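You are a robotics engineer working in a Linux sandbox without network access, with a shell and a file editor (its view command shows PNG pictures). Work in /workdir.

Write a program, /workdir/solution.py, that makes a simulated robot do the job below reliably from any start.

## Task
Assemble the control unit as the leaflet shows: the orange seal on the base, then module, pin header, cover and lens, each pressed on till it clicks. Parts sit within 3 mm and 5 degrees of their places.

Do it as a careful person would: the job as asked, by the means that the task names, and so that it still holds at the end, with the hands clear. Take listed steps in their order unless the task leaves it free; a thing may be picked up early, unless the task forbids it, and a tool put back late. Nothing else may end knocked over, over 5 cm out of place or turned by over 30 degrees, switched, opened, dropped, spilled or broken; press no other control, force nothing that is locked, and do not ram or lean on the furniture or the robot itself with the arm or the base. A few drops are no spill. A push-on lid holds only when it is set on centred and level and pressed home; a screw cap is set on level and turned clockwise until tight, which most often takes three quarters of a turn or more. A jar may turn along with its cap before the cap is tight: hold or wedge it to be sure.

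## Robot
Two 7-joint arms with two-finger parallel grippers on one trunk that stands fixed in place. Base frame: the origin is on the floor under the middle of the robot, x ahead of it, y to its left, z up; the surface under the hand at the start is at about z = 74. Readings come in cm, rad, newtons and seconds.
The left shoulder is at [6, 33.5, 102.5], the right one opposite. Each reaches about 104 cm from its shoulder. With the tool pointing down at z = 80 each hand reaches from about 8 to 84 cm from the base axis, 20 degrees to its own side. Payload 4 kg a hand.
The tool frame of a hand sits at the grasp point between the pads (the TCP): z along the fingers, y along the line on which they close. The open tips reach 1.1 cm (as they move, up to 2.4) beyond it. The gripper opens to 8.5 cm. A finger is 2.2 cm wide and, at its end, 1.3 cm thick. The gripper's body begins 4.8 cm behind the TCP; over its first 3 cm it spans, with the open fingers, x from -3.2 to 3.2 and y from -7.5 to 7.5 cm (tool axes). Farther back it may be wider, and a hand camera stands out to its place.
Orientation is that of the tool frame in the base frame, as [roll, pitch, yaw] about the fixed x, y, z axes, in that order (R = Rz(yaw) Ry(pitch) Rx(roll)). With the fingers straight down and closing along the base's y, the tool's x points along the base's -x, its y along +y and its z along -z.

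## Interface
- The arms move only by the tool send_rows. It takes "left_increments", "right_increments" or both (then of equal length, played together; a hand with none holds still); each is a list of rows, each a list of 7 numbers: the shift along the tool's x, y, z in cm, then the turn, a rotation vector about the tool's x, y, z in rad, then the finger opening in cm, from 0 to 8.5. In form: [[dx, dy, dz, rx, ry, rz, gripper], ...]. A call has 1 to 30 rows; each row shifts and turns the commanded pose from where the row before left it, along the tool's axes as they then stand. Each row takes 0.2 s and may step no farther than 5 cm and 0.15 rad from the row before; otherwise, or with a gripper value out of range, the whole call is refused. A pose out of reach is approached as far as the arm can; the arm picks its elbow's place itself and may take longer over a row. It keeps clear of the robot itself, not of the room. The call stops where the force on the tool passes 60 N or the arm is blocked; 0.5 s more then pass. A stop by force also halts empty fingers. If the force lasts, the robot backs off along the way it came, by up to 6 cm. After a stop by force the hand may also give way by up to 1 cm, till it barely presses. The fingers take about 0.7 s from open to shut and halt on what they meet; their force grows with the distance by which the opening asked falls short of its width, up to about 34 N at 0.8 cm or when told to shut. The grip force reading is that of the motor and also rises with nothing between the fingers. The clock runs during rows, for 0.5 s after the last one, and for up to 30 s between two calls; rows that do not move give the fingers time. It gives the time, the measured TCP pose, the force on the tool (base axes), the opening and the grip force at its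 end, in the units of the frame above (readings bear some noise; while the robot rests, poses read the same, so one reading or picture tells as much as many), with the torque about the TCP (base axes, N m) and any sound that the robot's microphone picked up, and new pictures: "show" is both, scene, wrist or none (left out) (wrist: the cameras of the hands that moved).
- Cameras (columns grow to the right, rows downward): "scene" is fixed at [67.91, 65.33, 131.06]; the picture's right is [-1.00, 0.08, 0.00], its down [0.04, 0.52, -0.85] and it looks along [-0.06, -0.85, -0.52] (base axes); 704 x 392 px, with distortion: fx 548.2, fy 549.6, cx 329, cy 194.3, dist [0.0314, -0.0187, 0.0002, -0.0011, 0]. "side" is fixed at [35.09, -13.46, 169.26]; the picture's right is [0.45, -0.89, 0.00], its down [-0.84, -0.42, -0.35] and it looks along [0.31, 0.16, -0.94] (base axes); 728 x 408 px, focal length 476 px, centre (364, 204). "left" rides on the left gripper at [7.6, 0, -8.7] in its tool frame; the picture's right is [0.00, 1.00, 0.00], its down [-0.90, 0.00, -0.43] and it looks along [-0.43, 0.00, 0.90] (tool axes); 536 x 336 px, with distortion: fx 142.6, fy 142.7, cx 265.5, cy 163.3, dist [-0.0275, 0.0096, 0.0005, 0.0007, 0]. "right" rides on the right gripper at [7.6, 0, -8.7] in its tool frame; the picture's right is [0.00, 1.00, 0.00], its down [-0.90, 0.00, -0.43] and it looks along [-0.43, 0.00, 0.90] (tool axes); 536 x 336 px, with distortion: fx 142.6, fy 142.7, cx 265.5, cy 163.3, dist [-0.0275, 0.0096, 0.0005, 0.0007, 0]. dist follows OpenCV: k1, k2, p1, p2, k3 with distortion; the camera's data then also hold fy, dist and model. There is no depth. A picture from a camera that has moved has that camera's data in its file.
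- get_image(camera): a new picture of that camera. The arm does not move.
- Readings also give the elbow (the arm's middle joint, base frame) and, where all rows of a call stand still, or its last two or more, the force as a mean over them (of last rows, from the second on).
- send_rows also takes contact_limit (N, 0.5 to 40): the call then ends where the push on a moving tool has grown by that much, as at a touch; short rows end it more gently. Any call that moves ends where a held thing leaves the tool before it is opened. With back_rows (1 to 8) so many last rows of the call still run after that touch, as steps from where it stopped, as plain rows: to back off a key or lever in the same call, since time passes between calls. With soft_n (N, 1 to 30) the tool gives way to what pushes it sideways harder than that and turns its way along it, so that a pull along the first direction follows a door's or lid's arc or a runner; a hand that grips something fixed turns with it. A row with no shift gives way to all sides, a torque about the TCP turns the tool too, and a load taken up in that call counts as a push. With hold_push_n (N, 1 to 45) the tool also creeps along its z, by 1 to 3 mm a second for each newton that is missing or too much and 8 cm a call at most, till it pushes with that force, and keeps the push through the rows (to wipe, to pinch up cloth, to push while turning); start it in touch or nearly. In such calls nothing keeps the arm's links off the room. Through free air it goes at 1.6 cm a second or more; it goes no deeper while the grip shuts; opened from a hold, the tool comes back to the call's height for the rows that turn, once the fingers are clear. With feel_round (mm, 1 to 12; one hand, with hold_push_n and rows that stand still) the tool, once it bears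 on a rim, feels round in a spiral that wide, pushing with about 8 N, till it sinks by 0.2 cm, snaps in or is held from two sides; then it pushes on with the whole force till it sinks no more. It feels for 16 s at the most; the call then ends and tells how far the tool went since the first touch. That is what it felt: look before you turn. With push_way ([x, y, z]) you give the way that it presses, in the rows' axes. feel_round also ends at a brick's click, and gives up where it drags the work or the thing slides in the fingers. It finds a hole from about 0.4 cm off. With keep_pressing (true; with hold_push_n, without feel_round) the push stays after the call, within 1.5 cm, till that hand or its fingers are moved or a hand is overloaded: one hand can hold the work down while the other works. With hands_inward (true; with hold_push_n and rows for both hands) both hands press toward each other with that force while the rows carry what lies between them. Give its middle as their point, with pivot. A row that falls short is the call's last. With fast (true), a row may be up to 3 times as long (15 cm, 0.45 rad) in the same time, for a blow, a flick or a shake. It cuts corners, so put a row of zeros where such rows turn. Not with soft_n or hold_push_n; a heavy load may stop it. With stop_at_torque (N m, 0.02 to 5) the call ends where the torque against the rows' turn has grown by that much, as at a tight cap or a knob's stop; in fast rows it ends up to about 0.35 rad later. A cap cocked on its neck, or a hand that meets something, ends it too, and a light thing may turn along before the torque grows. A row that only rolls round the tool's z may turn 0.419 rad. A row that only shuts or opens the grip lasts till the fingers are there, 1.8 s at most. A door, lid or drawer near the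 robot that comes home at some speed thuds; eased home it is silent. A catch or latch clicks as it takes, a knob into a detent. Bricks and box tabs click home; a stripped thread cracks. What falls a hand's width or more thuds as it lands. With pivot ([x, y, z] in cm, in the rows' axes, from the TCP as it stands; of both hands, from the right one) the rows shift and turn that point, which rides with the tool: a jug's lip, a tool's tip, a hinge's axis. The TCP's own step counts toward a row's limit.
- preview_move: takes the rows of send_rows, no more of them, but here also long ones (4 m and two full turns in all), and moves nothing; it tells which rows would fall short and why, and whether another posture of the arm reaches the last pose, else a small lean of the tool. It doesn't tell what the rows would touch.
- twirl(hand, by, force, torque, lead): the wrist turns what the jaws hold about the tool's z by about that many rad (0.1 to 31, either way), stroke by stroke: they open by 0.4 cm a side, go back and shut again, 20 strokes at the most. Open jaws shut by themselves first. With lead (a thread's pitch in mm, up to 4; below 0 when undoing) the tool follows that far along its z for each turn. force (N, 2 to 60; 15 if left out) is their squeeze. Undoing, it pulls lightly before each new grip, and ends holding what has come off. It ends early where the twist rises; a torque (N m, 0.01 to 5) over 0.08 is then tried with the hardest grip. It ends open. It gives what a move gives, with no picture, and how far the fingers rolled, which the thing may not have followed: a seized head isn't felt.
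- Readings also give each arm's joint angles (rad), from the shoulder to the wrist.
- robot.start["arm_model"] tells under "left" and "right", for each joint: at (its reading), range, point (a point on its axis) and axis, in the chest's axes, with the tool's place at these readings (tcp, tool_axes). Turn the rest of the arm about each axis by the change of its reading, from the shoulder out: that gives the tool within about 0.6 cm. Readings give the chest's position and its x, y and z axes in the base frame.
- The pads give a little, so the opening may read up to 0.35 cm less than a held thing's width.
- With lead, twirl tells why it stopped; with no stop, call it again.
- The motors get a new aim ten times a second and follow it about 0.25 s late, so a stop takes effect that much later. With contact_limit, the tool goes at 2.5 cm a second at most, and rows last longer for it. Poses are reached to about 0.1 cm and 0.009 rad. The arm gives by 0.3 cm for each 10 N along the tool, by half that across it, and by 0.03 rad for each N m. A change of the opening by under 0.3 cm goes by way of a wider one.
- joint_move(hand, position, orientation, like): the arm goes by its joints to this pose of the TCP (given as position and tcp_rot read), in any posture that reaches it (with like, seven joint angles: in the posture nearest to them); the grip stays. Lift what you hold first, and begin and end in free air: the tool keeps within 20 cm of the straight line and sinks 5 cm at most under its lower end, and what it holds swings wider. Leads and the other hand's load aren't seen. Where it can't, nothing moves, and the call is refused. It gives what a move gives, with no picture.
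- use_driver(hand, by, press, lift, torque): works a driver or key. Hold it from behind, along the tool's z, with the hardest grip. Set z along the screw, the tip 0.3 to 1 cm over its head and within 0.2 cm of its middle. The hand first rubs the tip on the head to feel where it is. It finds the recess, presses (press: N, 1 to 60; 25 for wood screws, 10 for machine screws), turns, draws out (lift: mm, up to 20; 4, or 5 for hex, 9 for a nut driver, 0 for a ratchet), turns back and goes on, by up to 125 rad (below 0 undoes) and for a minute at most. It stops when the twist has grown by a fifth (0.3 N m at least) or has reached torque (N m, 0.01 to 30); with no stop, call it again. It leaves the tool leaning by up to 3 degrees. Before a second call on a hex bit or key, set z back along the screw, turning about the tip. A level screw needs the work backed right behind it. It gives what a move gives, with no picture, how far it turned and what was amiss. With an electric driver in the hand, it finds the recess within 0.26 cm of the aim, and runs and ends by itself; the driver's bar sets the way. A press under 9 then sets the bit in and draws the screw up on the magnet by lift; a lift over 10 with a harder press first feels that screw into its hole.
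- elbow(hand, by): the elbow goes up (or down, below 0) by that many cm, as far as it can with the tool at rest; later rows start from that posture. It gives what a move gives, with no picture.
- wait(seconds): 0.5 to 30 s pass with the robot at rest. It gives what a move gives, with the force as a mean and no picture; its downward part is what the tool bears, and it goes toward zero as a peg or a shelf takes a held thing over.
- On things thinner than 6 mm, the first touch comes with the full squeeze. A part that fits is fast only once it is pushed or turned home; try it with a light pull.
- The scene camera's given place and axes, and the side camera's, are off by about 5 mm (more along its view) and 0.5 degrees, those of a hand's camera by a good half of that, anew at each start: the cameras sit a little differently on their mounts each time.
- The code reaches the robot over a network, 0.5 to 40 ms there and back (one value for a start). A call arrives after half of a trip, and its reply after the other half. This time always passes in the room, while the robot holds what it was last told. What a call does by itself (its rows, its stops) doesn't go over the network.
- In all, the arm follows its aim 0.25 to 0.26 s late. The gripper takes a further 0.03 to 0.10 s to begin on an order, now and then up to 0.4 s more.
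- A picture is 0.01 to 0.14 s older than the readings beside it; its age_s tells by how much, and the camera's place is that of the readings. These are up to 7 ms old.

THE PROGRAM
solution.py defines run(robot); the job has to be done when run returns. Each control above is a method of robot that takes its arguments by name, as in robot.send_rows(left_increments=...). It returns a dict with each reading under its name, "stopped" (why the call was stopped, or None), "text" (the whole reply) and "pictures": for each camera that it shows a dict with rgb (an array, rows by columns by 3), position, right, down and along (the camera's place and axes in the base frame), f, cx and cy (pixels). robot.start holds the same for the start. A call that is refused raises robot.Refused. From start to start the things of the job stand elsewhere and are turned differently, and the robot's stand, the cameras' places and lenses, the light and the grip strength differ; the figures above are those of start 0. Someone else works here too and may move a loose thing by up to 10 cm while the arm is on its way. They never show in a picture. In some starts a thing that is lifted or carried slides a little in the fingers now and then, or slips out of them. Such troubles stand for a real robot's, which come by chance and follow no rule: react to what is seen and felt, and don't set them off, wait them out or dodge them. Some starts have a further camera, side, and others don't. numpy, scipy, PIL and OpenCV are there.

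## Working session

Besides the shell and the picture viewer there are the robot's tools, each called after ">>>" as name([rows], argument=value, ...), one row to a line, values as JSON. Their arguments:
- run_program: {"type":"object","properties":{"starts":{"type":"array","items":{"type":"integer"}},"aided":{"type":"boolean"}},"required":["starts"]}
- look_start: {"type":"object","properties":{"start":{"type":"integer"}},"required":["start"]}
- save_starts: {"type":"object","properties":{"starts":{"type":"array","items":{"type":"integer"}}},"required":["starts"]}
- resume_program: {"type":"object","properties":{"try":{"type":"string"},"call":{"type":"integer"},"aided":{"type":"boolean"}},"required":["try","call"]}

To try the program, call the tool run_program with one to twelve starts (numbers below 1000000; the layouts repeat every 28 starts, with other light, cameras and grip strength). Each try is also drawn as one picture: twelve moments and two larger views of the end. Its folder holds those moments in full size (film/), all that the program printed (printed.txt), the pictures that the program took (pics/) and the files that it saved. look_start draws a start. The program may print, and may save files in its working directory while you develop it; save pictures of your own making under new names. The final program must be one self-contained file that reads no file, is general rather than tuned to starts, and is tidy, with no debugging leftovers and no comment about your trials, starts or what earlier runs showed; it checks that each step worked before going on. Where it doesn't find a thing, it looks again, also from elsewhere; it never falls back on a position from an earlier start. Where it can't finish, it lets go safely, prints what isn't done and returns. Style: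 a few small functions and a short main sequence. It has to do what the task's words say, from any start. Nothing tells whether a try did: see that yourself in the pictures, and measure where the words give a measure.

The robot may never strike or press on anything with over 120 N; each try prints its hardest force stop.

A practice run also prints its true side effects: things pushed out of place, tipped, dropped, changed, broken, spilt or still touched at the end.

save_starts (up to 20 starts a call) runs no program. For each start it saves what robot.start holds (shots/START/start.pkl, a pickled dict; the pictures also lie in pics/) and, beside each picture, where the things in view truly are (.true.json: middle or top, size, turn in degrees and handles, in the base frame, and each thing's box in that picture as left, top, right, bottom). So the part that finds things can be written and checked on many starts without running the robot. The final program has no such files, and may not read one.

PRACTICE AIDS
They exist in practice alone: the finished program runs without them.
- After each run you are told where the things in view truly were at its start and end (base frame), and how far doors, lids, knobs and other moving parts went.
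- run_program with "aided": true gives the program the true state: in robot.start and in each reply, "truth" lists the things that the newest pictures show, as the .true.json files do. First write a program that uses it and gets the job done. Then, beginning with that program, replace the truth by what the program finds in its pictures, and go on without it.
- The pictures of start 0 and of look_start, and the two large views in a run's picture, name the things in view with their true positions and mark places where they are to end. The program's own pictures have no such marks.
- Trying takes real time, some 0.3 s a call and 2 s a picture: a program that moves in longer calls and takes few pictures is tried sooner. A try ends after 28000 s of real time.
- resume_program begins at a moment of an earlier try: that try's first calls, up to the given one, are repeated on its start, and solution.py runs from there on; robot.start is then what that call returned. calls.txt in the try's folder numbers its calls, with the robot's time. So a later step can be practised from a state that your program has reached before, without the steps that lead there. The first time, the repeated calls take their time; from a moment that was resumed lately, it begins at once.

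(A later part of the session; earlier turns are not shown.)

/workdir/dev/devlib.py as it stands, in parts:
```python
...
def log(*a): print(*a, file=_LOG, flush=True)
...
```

>>> run_program(starts=[0,1,2,3,4,5,6,8,13,26], aided=true)

```text
start 0: the program ran to its end; ended at 1343 s after 928 calls; force stops 0; side effects: none; picture: runs/015_start0/film.png
truly, at the start (base frame, cm): housing base middle [56.0, -11.0, 74.7], turned -93.0 degrees; frame seal middle [50.5, 2.8, 74.2], turned 130.0 degrees; driver module middle [65.2, 2.8, 74.8], turned 156.0 degrees; pin header middle [60.0, 15.6, 76.8], turned 126.0 degrees; housing cover middle [71.9, -7.7, 75.5], turned 113.0 degrees; signal lens middle [49.1, -7.5, 74.8], turned -137.0 degrees; seal rest middle [56.5, 13.0, 74.5], turned -90.0 degrees; header stand middle [68.5, 14.0, 74.6], turned -90.0 degrees; lens stand middle [69.5, -24.0, 74.6], turned -90.0 degrees
truly, at the end (base frame, cm): housing base middle [53.0, -17.6, 74.7], turned -95.0 degrees; frame seal middle [48.7, -11.9, 75.0], turned 86.0 degrees; driver module middle [72.8, 2.9, 74.8], turned -65.0 degrees; pin header middle [60.0, 15.6, 76.8], turned 126.0 degrees; housing cover middle [71.9, -7.7, 75.5], turned 113.0 degrees; signal lens middle [47.8, -3.9, 74.7], turned -162.0 degrees
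Trying again: the seal has slipped out of the fingers.
Trying again: the module does not go home.
Trying again: the module does not go home.
Trying again: the module does not go home.
Trying again: the module does not go home.
Trying again: the module does not go home.
Trying again: the module does not go home.
Trying again: the module does not go home.
Trying again: the module does not go home.
Not fitted: module, header, cover, lens.

start 1: the program ran to its end; ended at 2773 s after 1457 calls; force stops 0; side effects: none; picture: runs/015_start1/film.png
truly, at the start (base frame, cm): housing base middle [56.8, -9.0, 74.7], turned -112.0 degrees; frame seal middle [59.3, 22.5, 74.9], turned -87.0 degrees; driver module middle [63.3, 4.7, 74.8], turned -54.0 degrees; pin header middle [73.2, 2.5, 75.8], turned -35.0 degrees; housing cover middle [48.2, 7.1, 75.5], turned -139.0 degrees; signal lens middle [68.4, -5.3, 74.8], turned 40.0 degrees; seal rest middle [55.7, 24.7, 74.5], turned -96.0 degrees; header stand middle [68.5, 24.0, 74.6], turned -90.0 degrees; lens stand middle [69.5, -14.0, 74.6], turned -90.0 degrees
truly, at the end (base frame, cm): housing base middle [56.8, -9.1, 74.7], turned -113.0 degrees; frame seal middle [56.7, -9.0, 74.7], turned -112.0 degrees; driver module middle [57.2, -8.0, 76.0], turned -113.0 degrees; pin header middle [55.7, -11.6, 76.8], turned -113.0 degrees; housing cover middle [48.2, 7.1, 75.5], turned -139.0 degrees; signal lens middle [68.4, -5.3, 74.8], turned 40.0 degrees; seal rest middle [55.7, 24.7, 74.5], turned -96.0 degrees
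Trying again: the module does not go home.
Trying again: the cover is not to be seen.
Trying again: the cover is not to be seen.
Trying again: the cover is not to be seen.
Trying again: the cover is not to be seen.
Trying again: the cover is not to be seen.
Trying again: the cover is not to be seen.
Trying again: the cover is not to be seen.
Trying again: the cover is not to be seen.
Not fitted: cover, lens.

start 2: the program ran to its end; ended at 902 s after 607 calls; force stops 0; side effects: none; picture: runs/015_start2/film.png
truly, at the start (base frame, cm): housing base middle [48.8, 6.2, 74.7], turned 42.0 degrees; frame seal middle [67.8, 26.2, 74.5], turned 86.0 degrees; driver module middle [65.3, 16.2, 75.0], turned -89.0 degrees; pin header middle [53.9, -9.1, 75.8], turned -119.0 degrees; housing cover middle [67.6, -30.9, 75.5], turned 52.0 degrees; signal lens middle [66.3, -12.0, 74.8], turned -106.0 degrees; seal rest middle [51.5, 18.0, 74.5], turned -90.0 degrees; header stand middle [62.1, 24.3, 74.6], turned -81.0 degrees; lens stand middle [64.5, -19.0, 74.6], turned -90.0 degrees
truly, at the end (base frame, cm): housing base middle [49.3, 6.2, 74.7], turned 43.0 degrees; frame seal middle [49.2, 6.2, 74.7], turned -138.0 degrees; driver module middle [48.4, 5.4, 76.0], turned 42.0 degrees; pin header middle [51.2, 8.1, 76.8], turned -137.0 degrees; housing cover middle [49.3, 6.2, 76.4], turned 44.0 degrees; signal lens middle [58.0, 0.1, 74.8], turned -61.0 degrees; seal rest middle [51.5, 18.0, 74.5], turned -90.0 degrees; header stand middle [62.1, 24.3, 74.6], turned -81.0 degrees
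Trying again: the seal has slipped out of the fingers.
Trying again: the seal has slipped out of the fingers.
Trying again: the lens does not go home.
The control unit is assembled.

start 3: the program ran to its end; ended at 1134 s after 768 calls; force stops 0; side effects: none; picture: runs/015_start3/film.png
truly, at the start (base frame, cm): housing base middle [45.8, -23.9, 74.7], turned 1.0 degrees; frame seal middle [49.8, 25.7, 74.2], turned 60.0 degrees; driver module middle [49.0, 2.2, 74.8], turned -27.0 degrees; pin header middle [50.4, -4.5, 75.8], turned -6.0 degrees; housing cover middle [57.8, -11.3, 75.5], turned 158.0 degrees; signal lens middle [69.7, -25.7, 74.8], turned 97.0 degrees; seal rest middle [51.5, 13.0, 74.5], turned -90.0 degrees; header stand middle [63.5, 14.0, 74.6], turned -90.0 degrees; lens stand middle [64.5, -24.0, 74.6], turned -90.0 degrees; control unit leaflet middle [89.2, 0.0, 87.3], turned -88.0 degrees
truly, at the end (base frame, cm): housing base middle [46.2, -24.3, 74.7], turned 2.0 degrees; frame seal middle [46.3, -24.2, 74.7], turned 2.0 degrees; driver module middle [45.0, -24.4, 76.0], turned 2.0 degrees; pin header middle [48.9, -24.2, 76.8], turned 2.0 degrees; housing cover middle [46.2, -24.3, 76.4], turned 2.0 degrees; signal lens middle [58.0, 0.0, 74.8], turned 99.0 degrees; lens stand middle [64.5, -24.0, 74.6], turned -90.0 degrees; seal rest middle [51.5, 13.0, 74.5], turned -90.0 degrees
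Trying again: the fingers missed the seal.
Trying again: the module does not go home.
Trying again: the module does not go home.
Trying again: the module does not go home.
Trying again: the lens does not go home.
The control unit is assembled.

start 4: the program ran to its end; ended at 574 s after 391 calls; force stops 0; side effects: none; picture: runs/015_start4/film.png
truly, at the start (base frame, cm): housing base middle [71.0, -6.4, 74.7], turned -118.0 degrees; frame seal middle [57.7, 26.0, 74.2], turned -121.0 degrees; driver module middle [72.2, 5.0, 75.3], turned -10.0 degrees; pin header middle [58.2, -1.5, 75.8], turned 111.0 degrees; housing cover middle [54.5, -28.5, 75.5], turned -47.0 degrees; signal lens middle [57.8, -17.1, 74.8], turned -1.0 degrees; seal rest middle [56.5, 8.0, 74.5], turned -90.0 degrees; lens stand middle [69.5, -29.0, 74.6], turned -90.0 degrees; header stand middle [68.5, 9.0, 74.6], turned -90.0 degrees
truly, at the end (base frame, cm): housing base middle [71.0, -6.1, 74.7], turned -118.0 degrees; frame seal middle [70.9, -6.1, 74.7], turned -118.0 degrees; driver module middle [71.5, -5.0, 76.0], turned -119.0 degrees; pin header middle [69.7, -8.5, 76.8], turned 62.0 degrees; housing cover middle [71.0, -6.1, 76.4], turned -118.0 degrees; lens stand middle [69.5, -29.0, 74.6], turned -90.0 degrees
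The control unit is assembled.

start 5: the program ran to its end; ended at 936 s after 545 calls; force stops 0; side effects: cu module on the floor; picture: runs/015_start5/film.png
truly, at the start (base frame, cm): housing base middle [49.5, -6.7, 74.7], turned -93.0 degrees; frame seal middle [65.2, 20.4, 74.9], turned 131.0 degrees; driver module middle [64.3, -0.2, 74.8], turned 85.0 degrees; pin header middle [73.3, -5.3, 75.8], turned 83.0 degrees; housing cover middle [55.4, -29.9, 75.5], turned -94.0 degrees; signal lens middle [59.7, -1.7, 74.8], turned 159.0 degrees; seal rest middle [56.5, 18.0, 74.5], turned -90.0 degrees; lens stand middle [69.5, -19.0, 74.6], turned -90.0 degrees; header stand middle [71.0, 16.5, 74.6], turned -81.0 degrees
truly, at the end (base frame, cm): housing base middle [49.3, -6.6, 74.7], turned -93.0 degrees; frame seal middle [49.3, -6.7, 74.7], turned 87.0 degrees; driver module middle [-29.0, -78.9, 0.8], turned 148.0 degrees; pin header middle [73.3, -5.3, 75.8], turned 83.0 degrees; housing cover middle [49.5, -26.6, 75.5], turned -89.0 degrees; signal lens middle [59.7, -1.7, 74.8], turned 159.0 degrees; seal rest middle [56.5, 18.0, 74.5], turned -90.0 degrees
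Trying again: the module has slipped out of the fingers.
Trying again: the module has slipped out of the fingers.
Trying again: the module does not go home.
Trying again: the module has slipped out of the fingers.
Trying again: the fingers missed the module.
Trying again: something is in the way to the module.
Trying again: something is in the way to the module.
Trying again: the module is no longer where it was.
Not fitted: module, header, cover, lens.

start 6: the program ran to its end; ended at 1106 s after 748 calls; force stops 0; side effects: none; picture: runs/015_start6/film.png
truly, at the start (base frame, cm): housing base middle [57.9, -5.2, 74.7], turned 177.0 degrees; frame seal middle [58.7, 23.6, 74.2], turned 163.0 degrees; driver module middle [49.3, 11.3, 74.8], turned 91.0 degrees; pin header middle [67.7, -13.2, 75.8], turned -87.0 degrees; housing cover middle [75.3, -4.2, 75.5], turned -133.0 degrees; signal lens middle [54.0, -16.3, 74.8], turned -62.0 degrees; seal rest middle [56.5, 13.0, 74.5], turned -90.0 degrees; header stand middle [68.5, 14.0, 74.6], turned -90.0 degrees; lens stand middle [69.5, -24.0, 74.6], turned -90.0 degrees
truly, at the end (base frame, cm): housing base middle [58.0, -5.2, 74.7], turned 177.0 degrees; frame seal middle [62.6, 4.3, 74.5], turned 48.0 degrees; driver module middle [59.2, -5.3, 76.0], turned 178.0 degrees; pin header middle [55.3, -5.1, 76.8], turned -3.0 degrees; housing cover middle [58.0, -5.2, 76.4], turned 177.0 degrees; signal lens middle [56.7, 1.3, 74.7], turned 148.0 degrees
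Trying again: the seal has slipped out of the fingers.
Trying again: the module does not go home.
Trying again: the module does not go home.
Trying again: the module does not go home.
Trying again: the module does not go home.
Trying again: the lens does not go home.
The control unit is assembled.

start 8: the program ran to its end; ended at 688 s after 429 calls; force stops 0; side effects: none; picture: runs/015_start8/film.png
truly, at the start (base frame, cm): housing base middle [58.6, -24.5, 74.7], turned 10.0 degrees; frame seal middle [60.3, 13.6, 75.1], turned -36.0 degrees; driver module middle [61.3, 28.8, 74.8], turned -139.0 degrees; pin header middle [60.9, -7.8, 75.8], turned -112.0 degrees; housing cover middle [67.5, -5.4, 75.5], turned -99.0 degrees; signal lens middle [74.2, -3.9, 74.8], turned 152.0 degrees; seal rest middle [56.6, 14.5, 74.5], turned -92.0 degrees; header stand middle [73.5, 14.0, 74.6], turned -90.0 degrees; lens stand middle [74.5, -24.0, 74.6], turned -90.0 degrees
truly, at the end (base frame, cm): housing base middle [58.5, -24.6, 74.7], turned 11.0 degrees; frame seal middle [58.6, -24.6, 74.7], turned 11.0 degrees; driver module middle [57.4, -24.9, 76.0], turned 11.0 degrees; pin header middle [61.2, -24.1, 76.8], turned -170.0 degrees; housing cover middle [58.5, -24.6, 76.4], turned 11.0 degrees; signal lens middle [58.3, -0.3, 74.7], turned -139.0 degrees; seal rest middle [56.6, 14.5, 74.5], turned -92.0 degrees
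Trying again: the seal has slipped out of the fingers.
Trying again: the lens does not go home.
The control unit is assembled.

start 13: the program ran to its end; ended at 768 s after 499 calls; force stops 0; side effects: none; picture: runs/015_start13/film.png
truly, at the start (base frame, cm): housing base middle [57.6, -7.2, 74.7], turned 12.0 degrees; frame seal middle [52.7, -21.2, 74.2], turned 76.0 degrees; driver module middle [70.3, 23.1, 74.8], turned -179.0 degrees; pin header middle [70.0, 1.6, 74.7], turned 93.0 degrees; housing cover middle [60.5, -34.7, 75.5], turned -140.0 degrees; signal lens middle [50.8, 5.8, 74.8], turned -143.0 degrees; seal rest middle [51.5, 13.0, 74.5], turned -90.0 degrees; header stand middle [68.3, 11.2, 74.6], turned -84.0 degrees; lens stand middle [64.5, -24.0, 74.6], turned -90.0 degrees
truly, at the end (base frame, cm): housing base middle [57.2, -7.6, 74.7], turned 11.0 degrees; frame seal middle [57.2, -7.5, 74.7], turned 11.0 degrees; driver module middle [56.0, -7.8, 76.0], turned 12.0 degrees; pin header middle [59.8, -7.0, 76.8], turned -169.0 degrees; housing cover middle [57.2, -7.6, 76.4], turned 11.0 degrees; signal lens middle [58.2, 0.3, 74.7], turned -44.0 degrees; lens stand middle [64.5, -24.0, 74.6], turned -90.0 degrees; seal rest middle [51.5, 13.0, 74.5], turned -90.0 degrees
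Trying again: the fingers missed the header.
Trying again: the fingers missed the header.
Trying again: the lens does not go home.
The control unit is assembled.

start 26: the program ran to its end; ended at 1218 s after 786 calls; force stops 0; side effects: none; picture: runs/015_start26/film.png
truly, at the start (base frame, cm): housing base middle [73.5, -13.8, 74.7], turned 33.0 degrees; frame seal middle [65.8, 31.2, 74.2], turned 139.0 degrees; driver module middle [56.3, 1.4, 74.8], turned -131.0 degrees; pin header middle [82.0, 5.7, 75.8], turned 143.0 degrees; housing cover middle [64.0, -32.7, 75.5], turned -94.0 degrees; signal lens middle [75.9, -5.0, 74.8], turned -84.0 degrees; lens stand middle [74.5, -24.0, 74.6], turned -90.0 degrees; seal rest middle [61.5, 13.0, 74.5], turned -90.0 degrees
truly, at the end (base frame, cm): housing base middle [73.8, -13.7, 74.7], turned 32.0 degrees; frame seal middle [73.8, -13.7, 74.7], turned -148.0 degrees; driver module middle [72.8, -14.4, 76.0], turned 32.0 degrees; pin header middle [76.1, -12.3, 76.8], turned -148.0 degrees; housing cover middle [73.8, -13.7, 76.4], turned 32.0 degrees; signal lens middle [74.6, -4.5, 74.7], turned -133.0 degrees
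Trying again: the seal has slipped out of the fingers.
Trying again: the seal has slipped out of the fingers.
Trying again: the seal has slipped out of the fingers.
Trying again: the header does not go home.
Trying again: the header does not go home.
Trying again: the lens has slipped out of the fingers.
The control unit is assembled.
```

```bash
cd /workdir && cat > lg.sh <<'E'
#!/bin/bash
# lg.sh run from to
sed -e 's/stopped in row \([0-9]*\) ([a-z]* hand)/row \1/' -e 's/  */ /g' -e 's/\[ /[/g' -e 's/ \]/]/g' -e 's/the force on the tool changed by as much as was asked.*/touch/' runs/$1/log.txt | grep -n "" | sed -n "${2:-1},${3:-400}p" | cut -c1-${W:-200}
E
chmod +x lg.sh; ./lg.sh 015_start4; echo; ./lg.sh 015_start0 5 42
```

```text
1: > right 57s [50.61 -0.46 76.4] row 15: touch
2:felt right [50.5 -0.25 74.] 74.009 [-0.2 -0.5 0.6] [-0.02 0.01 -0.]
3:locate base l #9 at [70.97 -6.46 74.76] yaw -118 tilt 0.1 share [0.8 0.77 0.83] | err [-0.03 -0.06 0.05] yaw 0 true tilt 0
4:locate base r #12 at [70.96 -6.4 74.76] yaw -118 tilt 0.0 share [0.81 0.8 0.74] | err [-0.04 0. 0.05] yaw 0 true tilt 0
5:locate seal l #15 at [57.6 25.93 74.2] yaw 59 tilt 0.0 share [0.93 0.93 0.95] | err [-0.1 -0.07 -0.] yaw 0 true tilt 0
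6:PLAN seal cost 2.41 right width 5.8 hold [0.4 0. 2.18] lean 12/12 roll 0.2/0.8 direct True [153s real]
7:hover seal r #16 at [57.59 26. 74.21] yaw 59 tilt 0.2 share [0.94] | err [-0.11 0. 0.01] yaw 0 true tilt 0
8: took 5.69 [0.06 0.08 -0.2] [-1. -0.1 3.6]
9:locate base r #17 at [70.97 -6.4 74.76] yaw -118 tilt 0.1 share [0.64] | err [-0.03 0. 0.05] yaw 0 true tilt 0
10:in hand seal r #18 at [68.1 -12.62 81.46] yaw -114 tilt 12.5 share [0.73] | err [-0.1 -0.02 -0.04] yaw 0 true tilt 11 | vs expected [-0.08 -0.03 -0.26] [-0.7 -0.5 0.1]
11:in hand seal r #19 at [70.98 -6.54 76.36] yaw -118 tilt 1.4 share [0.55] | err [-0.02 -0.14 -0.14] yaw -0 true tilt 1 | vs expected [-0.01 0.01 -0.32] [0.4 -1.3 -0.]
12: > right 188s [70.69 -6.83 76.88] row 4: touch
13: pushed [-0.06 -0.06 0.07] 1.9 0 row 4: touch
14: moved frame seal [71.0, -6.4, 76.5] -> [70.9, -6.3, 74.7] -118.0 0
15:locate base r #22 at [70.91 -6.28 74.77] yaw -118 tilt 0.1 share [0.71 0.82 0.7] | err [-0.09 0.02 0.06] yaw 0 true tilt 0
16:sits seal r #22 at [70.85 -6.3 74.67] yaw -117 tilt 0.3 share [0.59 0.69 0.6] | err [-0.05 -0. -0.03] yaw 1 true tilt 0 | vs expected [0.05 -0.04 0.] [0.3 0. 0.1]
17: moved driver module [72.2, 5.0, 75.3] -> [79.4, 4.7, 74.8] -9.0 8
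18:locate module l #25 at [75.12 4.2 78.5] yaw -4 tilt 7.1 share [0.6 0.13 0.11] | err [-4.28 -0.5 3.69] yaw 5 true tilt 8
19:locate module l #28 at [79.42 4.64 74.82] yaw -9 tilt 6.4 share [0.74 0.76 0.82] | err [0.02 -0.07 0.01] yaw -0 true tilt 8
20:PLAN module cost 2.41 right width 4.6 hold [-0. -0.57 2.95] lean 31/33 roll 1.1/-1.1 direct True [314s real]
21:hover module r #29 at [79.44 4.75 74.89] yaw -9 tilt 6.4 share [0.66] | err [0.04 0.05 0.08] yaw 0 true tilt 8
22: took 4.59 [0.04 0.03 0.02] [0.1 0.2 -0.1]
23:locate base r #30 at [70.91 -6.27 74.76] yaw -118 tilt 0.1 share [0.84] | err [-0.09 0.03 0.05] yaw 0 true tilt 0
24:in hand module r #31 at [64.92 -1.17 81.63] yaw -130 tilt 30.9 share [0.7] | err [-0.18 0.13 -0.18] yaw -0 true tilt 31 | vs expected [0.04 -0.14 -0.25] [2.2 -0. -0.]
25:in hand module r #32 at [71.29 -5.03 76.81] yaw -118 tilt 1.9 share [0.41] | err [-0.11 0.07 -0.5] yaw 0 true tilt 3 | vs expected [0.03 -0.13 -0.52] [2.1 -0. 0.]
26: pushed [-0.28 -0.02 0.34] 2.6 0 None
27:locate base r #33 at [70.91 -6.3 74.76] yaw -118 tilt 0.0 share [0.86] | err [-0.09 0. 0.05] yaw 0 true tilt 0
28:in hand module r #34 at [64.85 -1.2 81.58] yaw -130 tilt 30.9 share [0.74] | err [-0.25 0.11 -0.13] yaw -1 true tilt 31 | vs expected [0.03 0.02 0.26] [-0. -0. -0.1]
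29:in hand module r #35 at [71.54 -5.3 77.44] yaw -118 tilt 7.2 share [0.42] | err [-0.05 -0. -0.37] yaw 0 true tilt 2 | vs expected [0.03 0.23 0.12] [7. -0. 0.]
30: pushed [-0.05 -0.03 0.2] 5.9 0 None
31:locate base r #36 at [70.89 -6.3 74.76] yaw -117 tilt 0.0 share [0.85] | err [-0.11 0. 0.05] yaw 1 true tilt 0
32:in hand module r #37 at [64.57 -1.59 81.63] yaw -127 tilt 30.1 share [0.78] | err [-0.23 0.12 -0.18] yaw -1 true tilt 30 | vs expected [0.02 -0.16 0.16] [-6.2 -0. -0.1]
33:in hand module r #38 at [71.47 -5.15 77.2] yaw -117 tilt 2.0 share [0.47] | err [-0.13 -0.05 -0.21] yaw 1 true tilt 2 | vs expected [-0. -0.07 0.06] [-2.1 -0. -0.]
34: > right 354s [71.16 -5.03 78.07] heard: snap
35: pushed [-0.14 0.01 0.2] 3.2 1 None
36: moved driver module [71.6, -5.1, 77.4] -> [71.6, -5.2, 76.0] -118.0 0
37:locate header r #41 at [58.13 -1.51 75.84] yaw 112 tilt 0.4 share [0.83 0.82 0.9] | err [-0.07 -0.01 0.03] yaw 1 true tilt 0
38:PLAN header cost 0.00 right width 2.8 hold [0. 0. 3.37] lean 0/0 roll 1.4/0.7 direct True [468s real]
39:hover header r #42 at [58.15 -1.59 75.79] yaw 112 tilt 0.1 share [0.87] | err [-0.05 -0.09 -0.02] yaw 1 true tilt 0
40: took 2.80 [-0.05 0.02 -0.] [-0.3 -0.7 0.7]
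41:locate base r #43 at [70.91 -6.27 74.76] yaw -117 tilt 0.3 share [0.78] | err [-0.09 0.03 0.05] yaw -0 true tilt 0
42:in hand header r #44 at [67.81 -12.73 81.89] yaw 64 tilt 1.2 share [0.7] | err [-0.09 -0.13 -0.02] yaw 0 true tilt 1 | vs expected [-0.14 0. -0.02] [0. 1.1 0.]
43:in hand header r #45 at [69.67 -8.58 78.48] yaw 63 tilt 0.5 share [0.66] | err [-0.03 0.02 0.07] yaw -0 true tilt 1 | vs expected [0.03 0. 0.05] [0. -0.3 0.]
44: > right 418s [69.71 -8.66 78.43] heard: snap
45: > right 420s [69.71 -8.66 78.43] row 6: touch
46: pushed [0.02 0.03 0.03] 1.2 2 row 6: touch
47: moved pin header [69.7, -8.6, 78.4] -> [69.7, -8.6, 76.8] 63.0 0
48:locate cover r #48 at [54.43 -28.46 75.5] yaw -47 tilt 0.2 share [0.85 0.86 0.86] | err [-0.07 0.04 0.01] yaw 0 true tilt 0
49:PLAN cover cost 0.38 right width 5.5 hold [0.21 0. 2.7] lean 6/6 roll 2.3/0.7 direct True [549s real]
50:hover cover r #49 at [54.41 -28.46 75.48] yaw -47 tilt 0.1 share [0.8] | err [-0.09 0.04 -0.01] yaw 0 true tilt 0
51: took 5.44 [-0.02 -0.03 0.04] [0.1 0.3 0.7]
52:locate base r #50 at [70.89 -6.25 74.76] yaw -118 tilt 0.2 share [0.69] | err [-0.11 -0.05 0.05] yaw 0 true tilt 0
53:in hand cover r #51 at [67.69 -12.57 82.63] yaw -115 tilt 5.0 share [0.52] | err [-0.01 0.03 0.14] yaw -0 true tilt 6 | vs expected [0.08 -0.03 0.15] [0.1 0.9 -0.]
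54:in hand cover r #52 at [70.86 -6.34 81.12] yaw -118 tilt 0.2 share [0.46] | err [-0.04 -0.04 0.03] yaw 0 true tilt 0 | vs expected [0.12 -0.04 0.08] [0.1 0. 0.]
55: > right 504s [70.84 -6.42 77.61] heard: snap
56: pushed [0.04 0.04 -0.01] 7.6 3 None
57: moved housing cover [70.9, -6.3, 81.1] -> [70.9, -6.3, 76.4] -117.0 0
58:locate lens r #55 at [57.74 -17.12 74.75] yaw 1 tilt 0.2 share [0.93 0.96 0.95] | err [-0.06 -0.02 0.] yaw 2 true tilt 0
59:PLAN lens cost 0.12 right width 1.3 hold [0.35 0. 3.05] lean 6/6 roll -0.3/0.2 direct True [647s real]
60:hover lens r #56 at [57.75 -17.15 74.81] yaw 1 tilt 0.0 share [0.96] | err [-0.05 -0.05 0.06] yaw 2 true tilt 0
61: took 1.31 [-0.01 0.04 -0.03] [-0.5 -0.6 -0.4]
62:locate base r #57 at [70.8 -6.29 74.76] yaw -118 tilt 0.1 share [0.79] | err [-0.1 0.01 0.05] yaw 0 true tilt 0
63:in hand lens r #58 at [64.28 -10.32 81.55] yaw 32 tilt 4.5 share [0.69] | err [-0.12 -0.12 -0.] yaw 3 true tilt 6 | vs expected [-0.08 -0. 0.01] [-0.1 -1.5 -0.]
64:in hand lens r #59 at [71.44 -4.95 79.5] yaw 32 tilt 2.8 share [0.63] | err [-0.16 -0.15 -0.05] yaw 3 true tilt 0 | vs expected [-0.04 -0. -0.03] [-0.1 -2.9 -0.]
65: > right 561s [71.93 -4.69 80.38] heard: snap
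66: > right 564s [71.99 -4.57 80.37] row 3: touch
67: pushed [0.07 -0.05 -0.03] -0.5 4 row 3: touch
68:END real 700s cpu 71s sim 574s pictures 60

5:locate base l #12 at [52.93 -17.93 74.75] yaw -95 tilt 0.0 share [0.8 0.76 0.81] | err [-0.07 -0.03 0.04] yaw 0 true tilt 0
6:locate base r #15 at [52.95 -17.84 74.75] yaw -95 tilt 0.1 share [0.83 0.84 0.79] | err [-0.05 0.06 0.04] yaw 0 true tilt 0
7:locate seal l #18 at [50.41 2.71 74.23] yaw 130 tilt 0.2 share [0.91 0.93 0.93] | err [-0.09 -0.09 0.03] yaw -0 true tilt 0
8:PLAN seal cost 0.00 right width 5.8 hold [0. 0. 1.99] lean 0/0 roll 1.6/1.2 direct True [188s real]
9:hover seal r #19 at [50.47 2.8 74.2] yaw 130 tilt 0.3 share [0.94] | err [-0.03 0. 0.] yaw 0 true tilt 0
10: took 5.77 [0.01 0.06 -0.06] [0.2 0.8 0.9]
11: > right 172s [51.6 -13.5 82.88] row 11: the held thing left the tool
12:SETBACK the seal has slipped out of the fingers
13: moved frame seal [50.5, 2.8, 74.2] -> [49.4, -13.1, 75.1] 99.0 11
14: moved signal lens [49.1, -7.5, 74.8] -> [47.8, -3.9, 74.7] -162.0 90
15:locate base r #22 at [52.94 -17.84 74.75] yaw -95 tilt 0.0 share [0.56 0.62 0.66] | err [-0.06 0.06 0.04] yaw 0 true tilt 0
16:sits seal r #22 at [52.99 -17.84 74.84] yaw -95 tilt 2.4 share [0.25 0.29 0.28] | err [3.59 -4.74 -0.26] yaw -14 true tilt 11 | vs expected [-0.01 0.06 0.18] [2.3 -0.5 0.]
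17:locate module l #25 at [65.09 2.76 74.85] yaw 155 tilt 6.9 share [0.85 0.75 0.67] | err [-0.11 -0.04 0.04] yaw -1 true tilt 8
18:PLAN module cost 0.54 left width 4.6 hold [0. 0. 2.7] lean 3/0 roll -1.6/2.4 direct True [284s real]
19:hover module l #26 at [65.09 2.73 74.8] yaw 155 tilt 8.0 share [0.65] | err [-0.11 -0.07 -0.01] yaw -1 true tilt 8
20: took 4.67 [0.03 -0.08 -0.02] [-1. -0.6 0.4]
21:locate base l #27 at [52.9 -17.93 74.75] yaw -95 tilt 0.0 share [0.63] | err [-0.1 -0.03 0.04] yaw 0 true tilt 0
22:in hand module l #28 at [58.99 -17.63 83.45] yaw -95 tilt 5.9 share [0.63] | err [-0.01 -0.03 -0.06] yaw -0 true tilt 13 | vs expected [0.02 -0.25 0.] [-4.7 -0.1 0.2]
23:in hand module l #29 at [53.1 -16.87 77.24] yaw -95 tilt 0.7 share [0.62] | err [-0. -0.07 -0.07] yaw -1 true tilt 7 | vs expected [0. 0.07 -0.05] [-0.6 -0.1 0.1]
24: > left 265s [53.08 -16.88 78.38] row 5: touch
25: pushed [-0.11 -0.14 -0.58] 1.0 0 row 5: touch
26:locate base l #30 at [52.92 -17.91 74.75] yaw -95 tilt 0.0 share [0.63] | err [-0.08 -0.01 0.04] yaw 0 true tilt 0
27:in hand module l #31 at [58.81 -17.49 83.44] yaw -94 tilt 6.1 share [0.69] | err [-0.09 0.01 0.03] yaw 0 true tilt 11 | vs expected [0.01 -0.06 0.08] [-2.7 -0.1 0.2]
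28:in hand module l #32 at [53.05 -16.71 77.09] yaw -94 tilt 0.2 share [0.67] | err [0.05 -0.01 -0.02] yaw 1 true tilt 7 | vs expected [0.01 0.08 -0.12] [-0.1 -0.1 0.1]
29: > left 285s [53.09 -16.74 78.41] row 1: touch
30: pushed [-0.2 -0.02 -0.68] 2.9 0 row 1: touch
31:locate base l #33 at [52.93 -17.92 74.75] yaw -95 tilt 0.0 share [0.61] | err [-0.07 -0.02 0.04] yaw 0 true tilt 0
32:in hand module l #34 at [58.85 -17.46 83.53] yaw -93 tilt 6.3 share [0.75] | err [-0.05 -0.06 0.02] yaw 1 true tilt 9 | vs expected [0.02 -0.01 -0.11] [-0.6 -0. 0.1]
33:in hand module l #35 at [53.09 -16.82 77.05] yaw -95 tilt 0.6 share [0.67] | err [-0.01 -0.02 -0.06] yaw 0 true tilt 6 | vs expected [0.01 0.06 -0.17] [-0.9 0. 0.]
34: pushed [-0.12 -0.05 -0.66] 7.8 0 None
35:SETBACK the module does not go home
36:in hand module l #36 at [63.69 -9.08 80.44] yaw -95 tilt 8.0 share [0.76] | err [-0.11 0.02 0.03] yaw 0 true tilt 11 | vs expected [0.02 -0.03 -0.07] [-0.7 -0. 0.1]
37: > left 314s [63.77 -8.74 76.83] row 4: touch
38: pushed [-0.07 -0.04 -0.31] 0.5 0 row 4: touch
39: moved driver module [63.8, -9.1, 80.4] -> [63.9, -9.0, 74.8] -94.0 8
40:locate base r #39 at [52.96 -17.84 74.74] yaw -95 tilt 0.2 share [0.48 0.53 0.57] | err [-0.04 0.06 0.03] yaw 0 true tilt 0
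41:sits module r #39 at [53.06 -16.79 75.86] yaw -92 tilt 8.2 share [0.22 0.22 0.27] | err [-10.85 -7.79 1.05] yaw 2 true tilt 8 | vs expected [0.25 -0.06 -0.12] [-4.6 -6.7 2.]
42:locate module r #42 at [63.9 -8.97 74.88] yaw -95 tilt 6.5 share [0.74 0.79 0.76] | err [0. 0.03 0.07] yaw -1 true tilt 8
```

```bash
cd /workdir && for s in 2 8 13 3 6 26; do echo "== $s"; n=$(grep -n "^locate  lens" runs/015_start$s/log.txt | head -1 | cut -d: -f1); ./lg.sh 015_start$s $n 400 | grep -v "locate base" | head -19; done
```

```text
== 2
90:locate lens r #84 at [66.27 -12.02 74.77] yaw 1 tilt 0.1 share [0.95 0.95 0.94] | err [-0.03 -0.02 0.02] yaw -13 true tilt 0
91:PLAN lens cost 0.11 right width 1.3 hold [0. 0. 3.09] lean 0/0 roll -0.3/-0.0 direct True [905s real]
92:hover lens r #85 at [66.31 -12.03 74.8] yaw 1 tilt 0.0 share [0.97] | err [0.01 -0.03 0.05] yaw -13 true tilt 0
93: took 1.31 [-0.01 0. -0.03] [-0.4 0.6 0.4]
95:in hand lens r #87 at [44.02 1.37 81.52] yaw 42 tilt 5.4 share [0.74] | err [-0.09 -0.13 0.07] yaw 14 true tilt 4 | vs expected [-0.18 -0. 0.1] [-0.1 -5.3 0.]
96:in hand lens r #88 at [48.29 5.28 79.55] yaw 43 tilt 2.2 share [0.67] | err [-0.11 -0.12 -0.] yaw 15 true tilt 6 | vs expected [0.11 0. -0.02] [0. -2.3 -0.]
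97: > right 790s [48.52 5.53 80.43] row 5: touch
98: pushed [-0.06 -0.01 -0.2] 1.4 1 row 5: touch
100:in hand lens r #90 at [43.93 1.54 81.51] yaw 43 tilt 8.1 share [0.74] | err [-0.08 -0.07 0.06] yaw 14 true tilt 2 | vs expected [0.02 0. 0.03] [0.1 -0.6 -0.]
101:in hand lens r #91 at [48.09 5.09 79.61] yaw 43 tilt 2.1 share [0.66] | err [-0.12 -0.11 0.06] yaw 14 true tilt 7 | vs expected [0.04 0. 0.05] [0.1 -2. -0.]
102: > right 810s [48.47 5.43 80.45] row 5: touch
103: pushed [-0.02 -0.01 -0.22] 2.2 1 row 5: touch
105:in hand lens r #93 at [43.93 1.34 81.59] yaw 42 tilt 7.8 share [0.74] | err [-0.07 -0.06 0.04] yaw 13 true tilt 2 | vs expected [0.04 0. 0.] [0.1 -0.2 -0.]
106:in hand lens r #94 at [48.21 5.11 79.54] yaw 43 tilt 1.1 share [0.68] | err [-0.09 -0.09 0.09] yaw 14 true tilt 8 | vs expected [0.02 0. 0.03] [0.1 -1.1 -0.]
107: > right 831s [48.55 5.46 80.43] row 3: touch
108: pushed [0.02 0.01 -0.21] 2.3 1 row 3: touch
109:SETBACK the lens does not go home
110:in hand lens r #95 at [58.01 -0.17 80.35] yaw 43 tilt 0.2 share [0.71] | err [-0.09 -0.07 0.1] yaw 14 true tilt 7 | vs expected [-0. -0. 0.04] [-0. 0.1 0.]
111: > right 843s [58.37 0.37 77.] row 4: touch
== 8
58:locate lens r #60 at [74.13 -3.97 74.86] yaw 15 tilt 0.0 share [0.95 0.95 0.94] | err [-0.07 -0.07 0.11] yaw 13 true tilt 0
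59:PLAN lens cost 0.20 right width 1.3 hold [0.1 0. 3.04] lean 12/12 roll 2.4/0.0 direct True [651s real]
60:hover lens r #61 at [74.24 -4. 74.82] yaw 15 tilt 0.0 share [0.92] | err [0.04 -0.1 0.07] yaw 13 true tilt 0
61: took 1.27 [0.01 -0.03 -0.03] [-0.3 -0.2 0.8]
63:in hand lens r #63 at [51.96 -25.88 81.68] yaw 11 tilt 15.4 share [0.83] | err [-0.05 0.02 0.13] yaw 9 true tilt 12 | vs expected [0.09 0. 0.14] [0.3 -3.6 -0.1]
64:in hand lens r #64 at [57.22 -24.97 79.89] yaw 10 tilt 13.4 share [0.73] | err [0.21 0.03 0.34] yaw 9 true tilt 3 | vs expected [0.48 0.01 0.25] [0.8 -13.2 -0.1]
65: pushed [-0.26 -0. -0.75] 7.8 2 None
67:in hand lens r #66 at [52.31 -25.89 82.06] yaw 9 tilt 29.0 share [0.81] | err [0.19 0. 0.4] yaw 9 true tilt 12 | vs expected [0.11 0. 0.01] [0.2 -0.4 -0.1]
68:in hand lens r #67 at [57.3 -24.97 79.64] yaw 11 tilt 11.1 share [0.63] | err [0.69 0.13 0.29] yaw 10 true tilt 16 | vs expected [0.58 0. 0.08] [0.1 -10.9 0.1]
69: > right 614s [57.16 -24.91 80.35] row 6: touch
70: pushed [-0.3 -0.02 -0.4] 1.6 2 row 6: touch
72:in hand lens r #69 at [52.49 -25.8 82.33] yaw 9 tilt 39.1 share [0.79] | err [0.46 0.1 0.67] yaw 9 true tilt 12 | vs expected [0.06 0. 0.08] [0.1 0.5 -0.1]
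73:in hand lens r #70 at [56.81 -25.08 79.46] yaw 11 tilt 9.8 share [0.69] | err [0.62 0.13 0.21] yaw 13 true tilt 27 | vs expected [-0.26 -0. -0.02] [0.1 10.1 -0.3]
74: > right 630s [56.84 -24.99 80.55] row 5: touch
75: pushed [-0.4 0.01 -0.5] 1.9 2 row 5: touch
76:SETBACK the lens does not go home
77:in hand lens r #71 at [57.87 0.03 80.37] yaw -49 tilt 2.6 share [0.73] | err [0.37 -0.47 0.32] yaw 11 true tilt 17 | vs expected [-0.05 0. 0.01] [0.3 2.6 -0.3]
78: > right 641s [58.03 0.04 76.98] row 4: touch
79: pushed [-0.14 0.03 -0.31] -0.3 2 row 4: touch
== 13
63:locate lens l #63 at [50.89 5.73 74.79] yaw -1 tilt 0.0 share [0.96 0.94 0.95] | err [0.09 -0.07 0.04] yaw -8 true tilt 0
64:PLAN lens cost 0.11 left width 1.3 hold [0. 0. 3.09] lean 0/0 roll -0.5/-0.9 direct True [799s real]
65:hover lens l #64 at [50.89 5.71 74.8] yaw -1 tilt 0.0 share [0.97] | err [0.09 -0.09 0.05] yaw -8 true tilt 0
66: took 1.27 [-0.03 0.01 -0.01] [0.8 -0.1 -1.1]
68:in hand lens l #66 at [50.66 -9.03 81.62] yaw 12 tilt 4.2 share [0.66] | err [0.06 -0.03 0.07] yaw -9 true tilt 1 | vs expected [0.04 0. 0.15] [0.1 -4.2 -0.]
69:in hand lens l #67 at [56.29 -7.76 79.58] yaw 12 tilt 3.4 share [0.56] | err [0.08 0.04 0.13] yaw -8 true tilt 5 | vs expected [0.14 0. 0.03] [0.2 -3.1 -0.]
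70: > left 657s [56.28 -7.76 80.46] row 3: touch
71: pushed [-0.05 0.02 -0.29] 1.2 1 row 3: touch
73:in hand lens l #69 at [50.81 -8.71 81.71] yaw 10 tilt 7.1 share [0.64] | err [0.1 -0.01 0.26] yaw -8 true tilt 1 | vs expected [0.01 0. 0.09] [0.2 -0. -0.]
74:in hand lens l #70 at [55.86 -8.04 79.69] yaw 12 tilt 5.6 share [0.54] | err [0.26 0.06 0.24] yaw -8 true tilt 8 | vs expected [0.23 0. 0.1] [0.3 -5.5 -0.]
75: > left 676s [56.15 -7.88 80.84] row 5: touch
76: pushed [0.01 0.09 -0.8] 0.2 1 row 5: touch
78:in hand lens l #72 at [50.73 -8.43 81.79] yaw 8 tilt 11.1 share [0.62] | err [0.22 0.07 0.34] yaw -8 true tilt 1 | vs expected [-0.02 0. 0.06] [0.2 1.7 -0.1]
79:in hand lens l #73 at [55.89 -7.87 79.71] yaw 12 tilt 8.4 share [0.55] | err [0.49 0.13 0.36] yaw -8 true tilt 13 | vs expected [0.3 0. 0.17] [0.2 -8.2 0.]
80: > left 694s [56.01 -7.83 80.78] row 5: touch
81: pushed [-0.33 0.04 -0.85] 1.3 1 row 5: touch
82:SETBACK the lens does not go home
83:in hand lens l #74 at [57.94 0.07 80.48] yaw 42 tilt 1.8 share [0.55] | err [0.34 0.37 0.33] yaw -10 true tilt 22 | vs expected [-0.02 0. 0.06] [0.3 1.9 -0.2]
84: > left 704s [58.24 0.27 76.87] row 4: touch
== 3
140:locate lens r #110 at [69.63 -25.74 74.78] yaw 1 tilt 0.1 share [0.95 0.95 0.94] | err [-0.07 -0.04 0.03] yaw -6 true tilt 0
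141:PLAN lens cost 0.11 right width 1.3 hold [0. 0. 3.09] lean 0/0 roll -0.1/-0.2 direct True [1173s real]
142:hover lens r #111 at [69.62 -25.7 74.79] yaw 1 tilt 0.0 share [0.95] | err [-0.08 0. 0.04] yaw -6 true tilt 0
143: took 1.34 [-0. 0.01 0.05] [-0.4 -0.2 0.8]
145:in hand lens r #113 at [39.06 -24.22 81.6] yaw 1 tilt 5.5 share [0.81] | err [-0.14 -0.02 0.05] yaw -6 true tilt 3 | vs expected [0.03 0. 0.13] [0. -5.5 0.]
146:in hand lens r #114 at [44.71 -24.18 79.56] yaw 1 tilt 0.3 share [0.71] | err [-0.09 0.02 0.01] yaw -7 true tilt 6 | vs expected [-0.02 0. 0.06] [-0. 0.2 0.]
147: > right 1036s [44.92 -24.17 80.35] row 5: touch
148: pushed [0. -0.03 -0.14] 1.5 3 row 5: touch
150:in hand lens r #116 at [39.07 -24.41 81.66] yaw 2 tilt 6.7 share [0.8] | err [-0.13 -0.01 0.01] yaw -7 true tilt 2 | vs expected [0.07 -0. 0.06] [-0.1 -1.8 0.]
151:in hand lens r #117 at [44.71 -24.22 79.7] yaw 2 tilt 1.7 share [0.71] | err [-0.19 -0.02 0.05] yaw -7 true tilt 6 | vs expected [-0.08 0. 0.06] [0. 1.7 -0.]
152: > right 1053s [44.93 -24.23 80.35] row 4: touch
153: pushed [-0.04 -0.03 -0.14] 1.2 3 row 4: touch
155:in hand lens r #119 at [39.16 -24.41 81.59] yaw 2 tilt 7.1 share [0.81] | err [-0.04 -0.01 0.04] yaw -7 true tilt 1 | vs expected [0.06 -0. 0.06] [-0.1 -2. 0.]
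156:in hand lens r #120 at [44.7 -24.3 79.68] yaw 1 tilt 0.5 share [0.74] | err [-0.1 -0. 0.03] yaw -8 true tilt 5 | vs expected [-0.03 0. 0.05] [0. 0.6 -0.]
157: > right 1071s [44.96 -24.27 80.39] row 4: touch
158: pushed [-0. -0.01 -0.18] 2.5 3 row 4: touch
159:SETBACK the lens does not go home
160:in hand lens r #121 at [58.07 -0.13 80.41] yaw 1 tilt 2.3 share [0.8] | err [-0.13 -0.03 0.06] yaw -8 true tilt 5 | vs expected [0.01 -0. 0.02] [-0. -2.2 0.]
161: pushed [-0.01 0.02 0.01] 1.7 3 None
== 6
140:locate lens r #103 at [54.07 -16.32 74.81] yaw 16 tilt 0.1 share [0.96 0.96 0.92] | err [0.07 -0.02 0.06] yaw -12 true tilt 0
141:PLAN lens cost 0.11 left width 1.3 hold [0. 0. 3.09] lean 0/0 roll -1.1/2.6 direct True [1171s real]
142:hover lens l #104 at [54.02 -16.22 74.8] yaw 16 tilt 0.0 share [0.95] | err [0.02 0.08 0.05] yaw -12 true tilt 0
143: took 1.26 [-0.04 -0.01 0.] [0.8 -0.7 0.8]
145:in hand lens l #106 at [64.51 -5.83 82.11] yaw 175 tilt 4.2 share [0.74] | err [0.12 -0.03 0.06] yaw -11 true tilt 2 | vs expected [-0.03 0. 0.1] [0.1 -6.4 0.]
146:in hand lens l #107 at [59.19 -5.49 79.58] yaw 175 tilt 2.6 share [0.7] | err [-0.01 0.01 0.13] yaw -11 true tilt 5 | vs expected [0.14 0. 0.02] [0.2 -2.3 -0.]
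147: > left 995s [58.93 -5.52 80.45] row 4: touch
148: pushed [0.03 -0.09 -0.26] 0.5 0 row 4: touch
150:in hand lens l #109 at [64.85 -5.76 81.61] yaw 176 tilt 8.6 share [0.75] | err [0.06 0.04 0.16] yaw -12 true tilt 1 | vs expected [-0.05 0. 0.06] [0.3 0.5 -0.]
151:in hand lens l #110 at [59.35 -5.32 79.66] yaw 175 tilt 5.8 share [0.68] | err [-0.05 -0.02 0.11] yaw -11 true tilt 8 | vs expected [0.12 0.01 0.04] [0.5 -5.9 -0.]
152: > left 1014s [58.73 -5.4 80.45] row 7: touch
153: pushed [0.12 -0.07 -0.37] 1.2 0 row 7: touch
155:in hand lens l #112 at [64.9 -5.24 81.71] yaw 179 tilt 13.5 share [0.72] | err [-0.09 -0.04 0.16] yaw -11 true tilt 1 | vs expected [-0.02 0.01 0.01] [0.6 1.2 -0.2]
156:in hand lens l #113 at [59.37 -5.18 79.65] yaw 177 tilt 9.3 share [0.68] | err [-0.22 0.02 0.2] yaw -11 true tilt 13 | vs expected [0.32 0.01 0.09] [0.9 -8.9 -0.1]
157: > left 1034s [58.96 -5.23 80.74] row 5: touch
158: pushed [-0.37 -0.01 -0.68] 0.9 0 row 5: touch
159:SETBACK the lens does not go home
160:in hand lens l #114 at [57.28 2.12 80.55] yaw -123 tilt 6.9 share [0.55] | err [-0.02 -0.08 0.3] yaw -10 true tilt 23 | vs expected [-0.29 0. 0.16] [0.1 6.5 -0.2]
161: > left 1045s [57.02 1.44 76.96] row 3: touch
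== 26
143:locate lens r #123 at [75.96 -5.12 74.77] yaw 2 tilt 0.2 share [0.95 0.95 0.94] | err [0.06 -0.12 0.02] yaw -4 true tilt 0
144:PLAN lens cost 0.20 right width 1.3 hold [0.1 0. 3.04] lean 12/12 roll -0.4/-1.4 direct True [1296s real]
145:hover lens r #124 at [75.96 -5.11 74.8] yaw 2 tilt 0.0 share [0.97] | err [0.06 -0.11 0.05] yaw -4 true tilt 0
146: took 1.33 [0.06 0.07 -0.03] [0. 0.1 0.6]
147: > right 1166s [72.88 -6.34 83.21] row 9: the held thing left the tool
148:SETBACK the lens has slipped out of the fingers
149: moved signal lens [75.9, -5.0, 74.8] -> [74.6, -4.5, 74.7] -133.0 90
151:sits lens r #127 at [72.54 -14.58 78.04] yaw 32 tilt 0.0 share [0.59 0.58 0.63] | err [-2.06 -10.08 3.39] yaw -15 true tilt 90 | vs expected [0.08 0.01 -0.03] [0. 0. 0.1]
152: pushed [0.05 -0.05 0.59] 0.0 3 None
153:END real 1369s cpu 165s sim 1218s pictures 128
```

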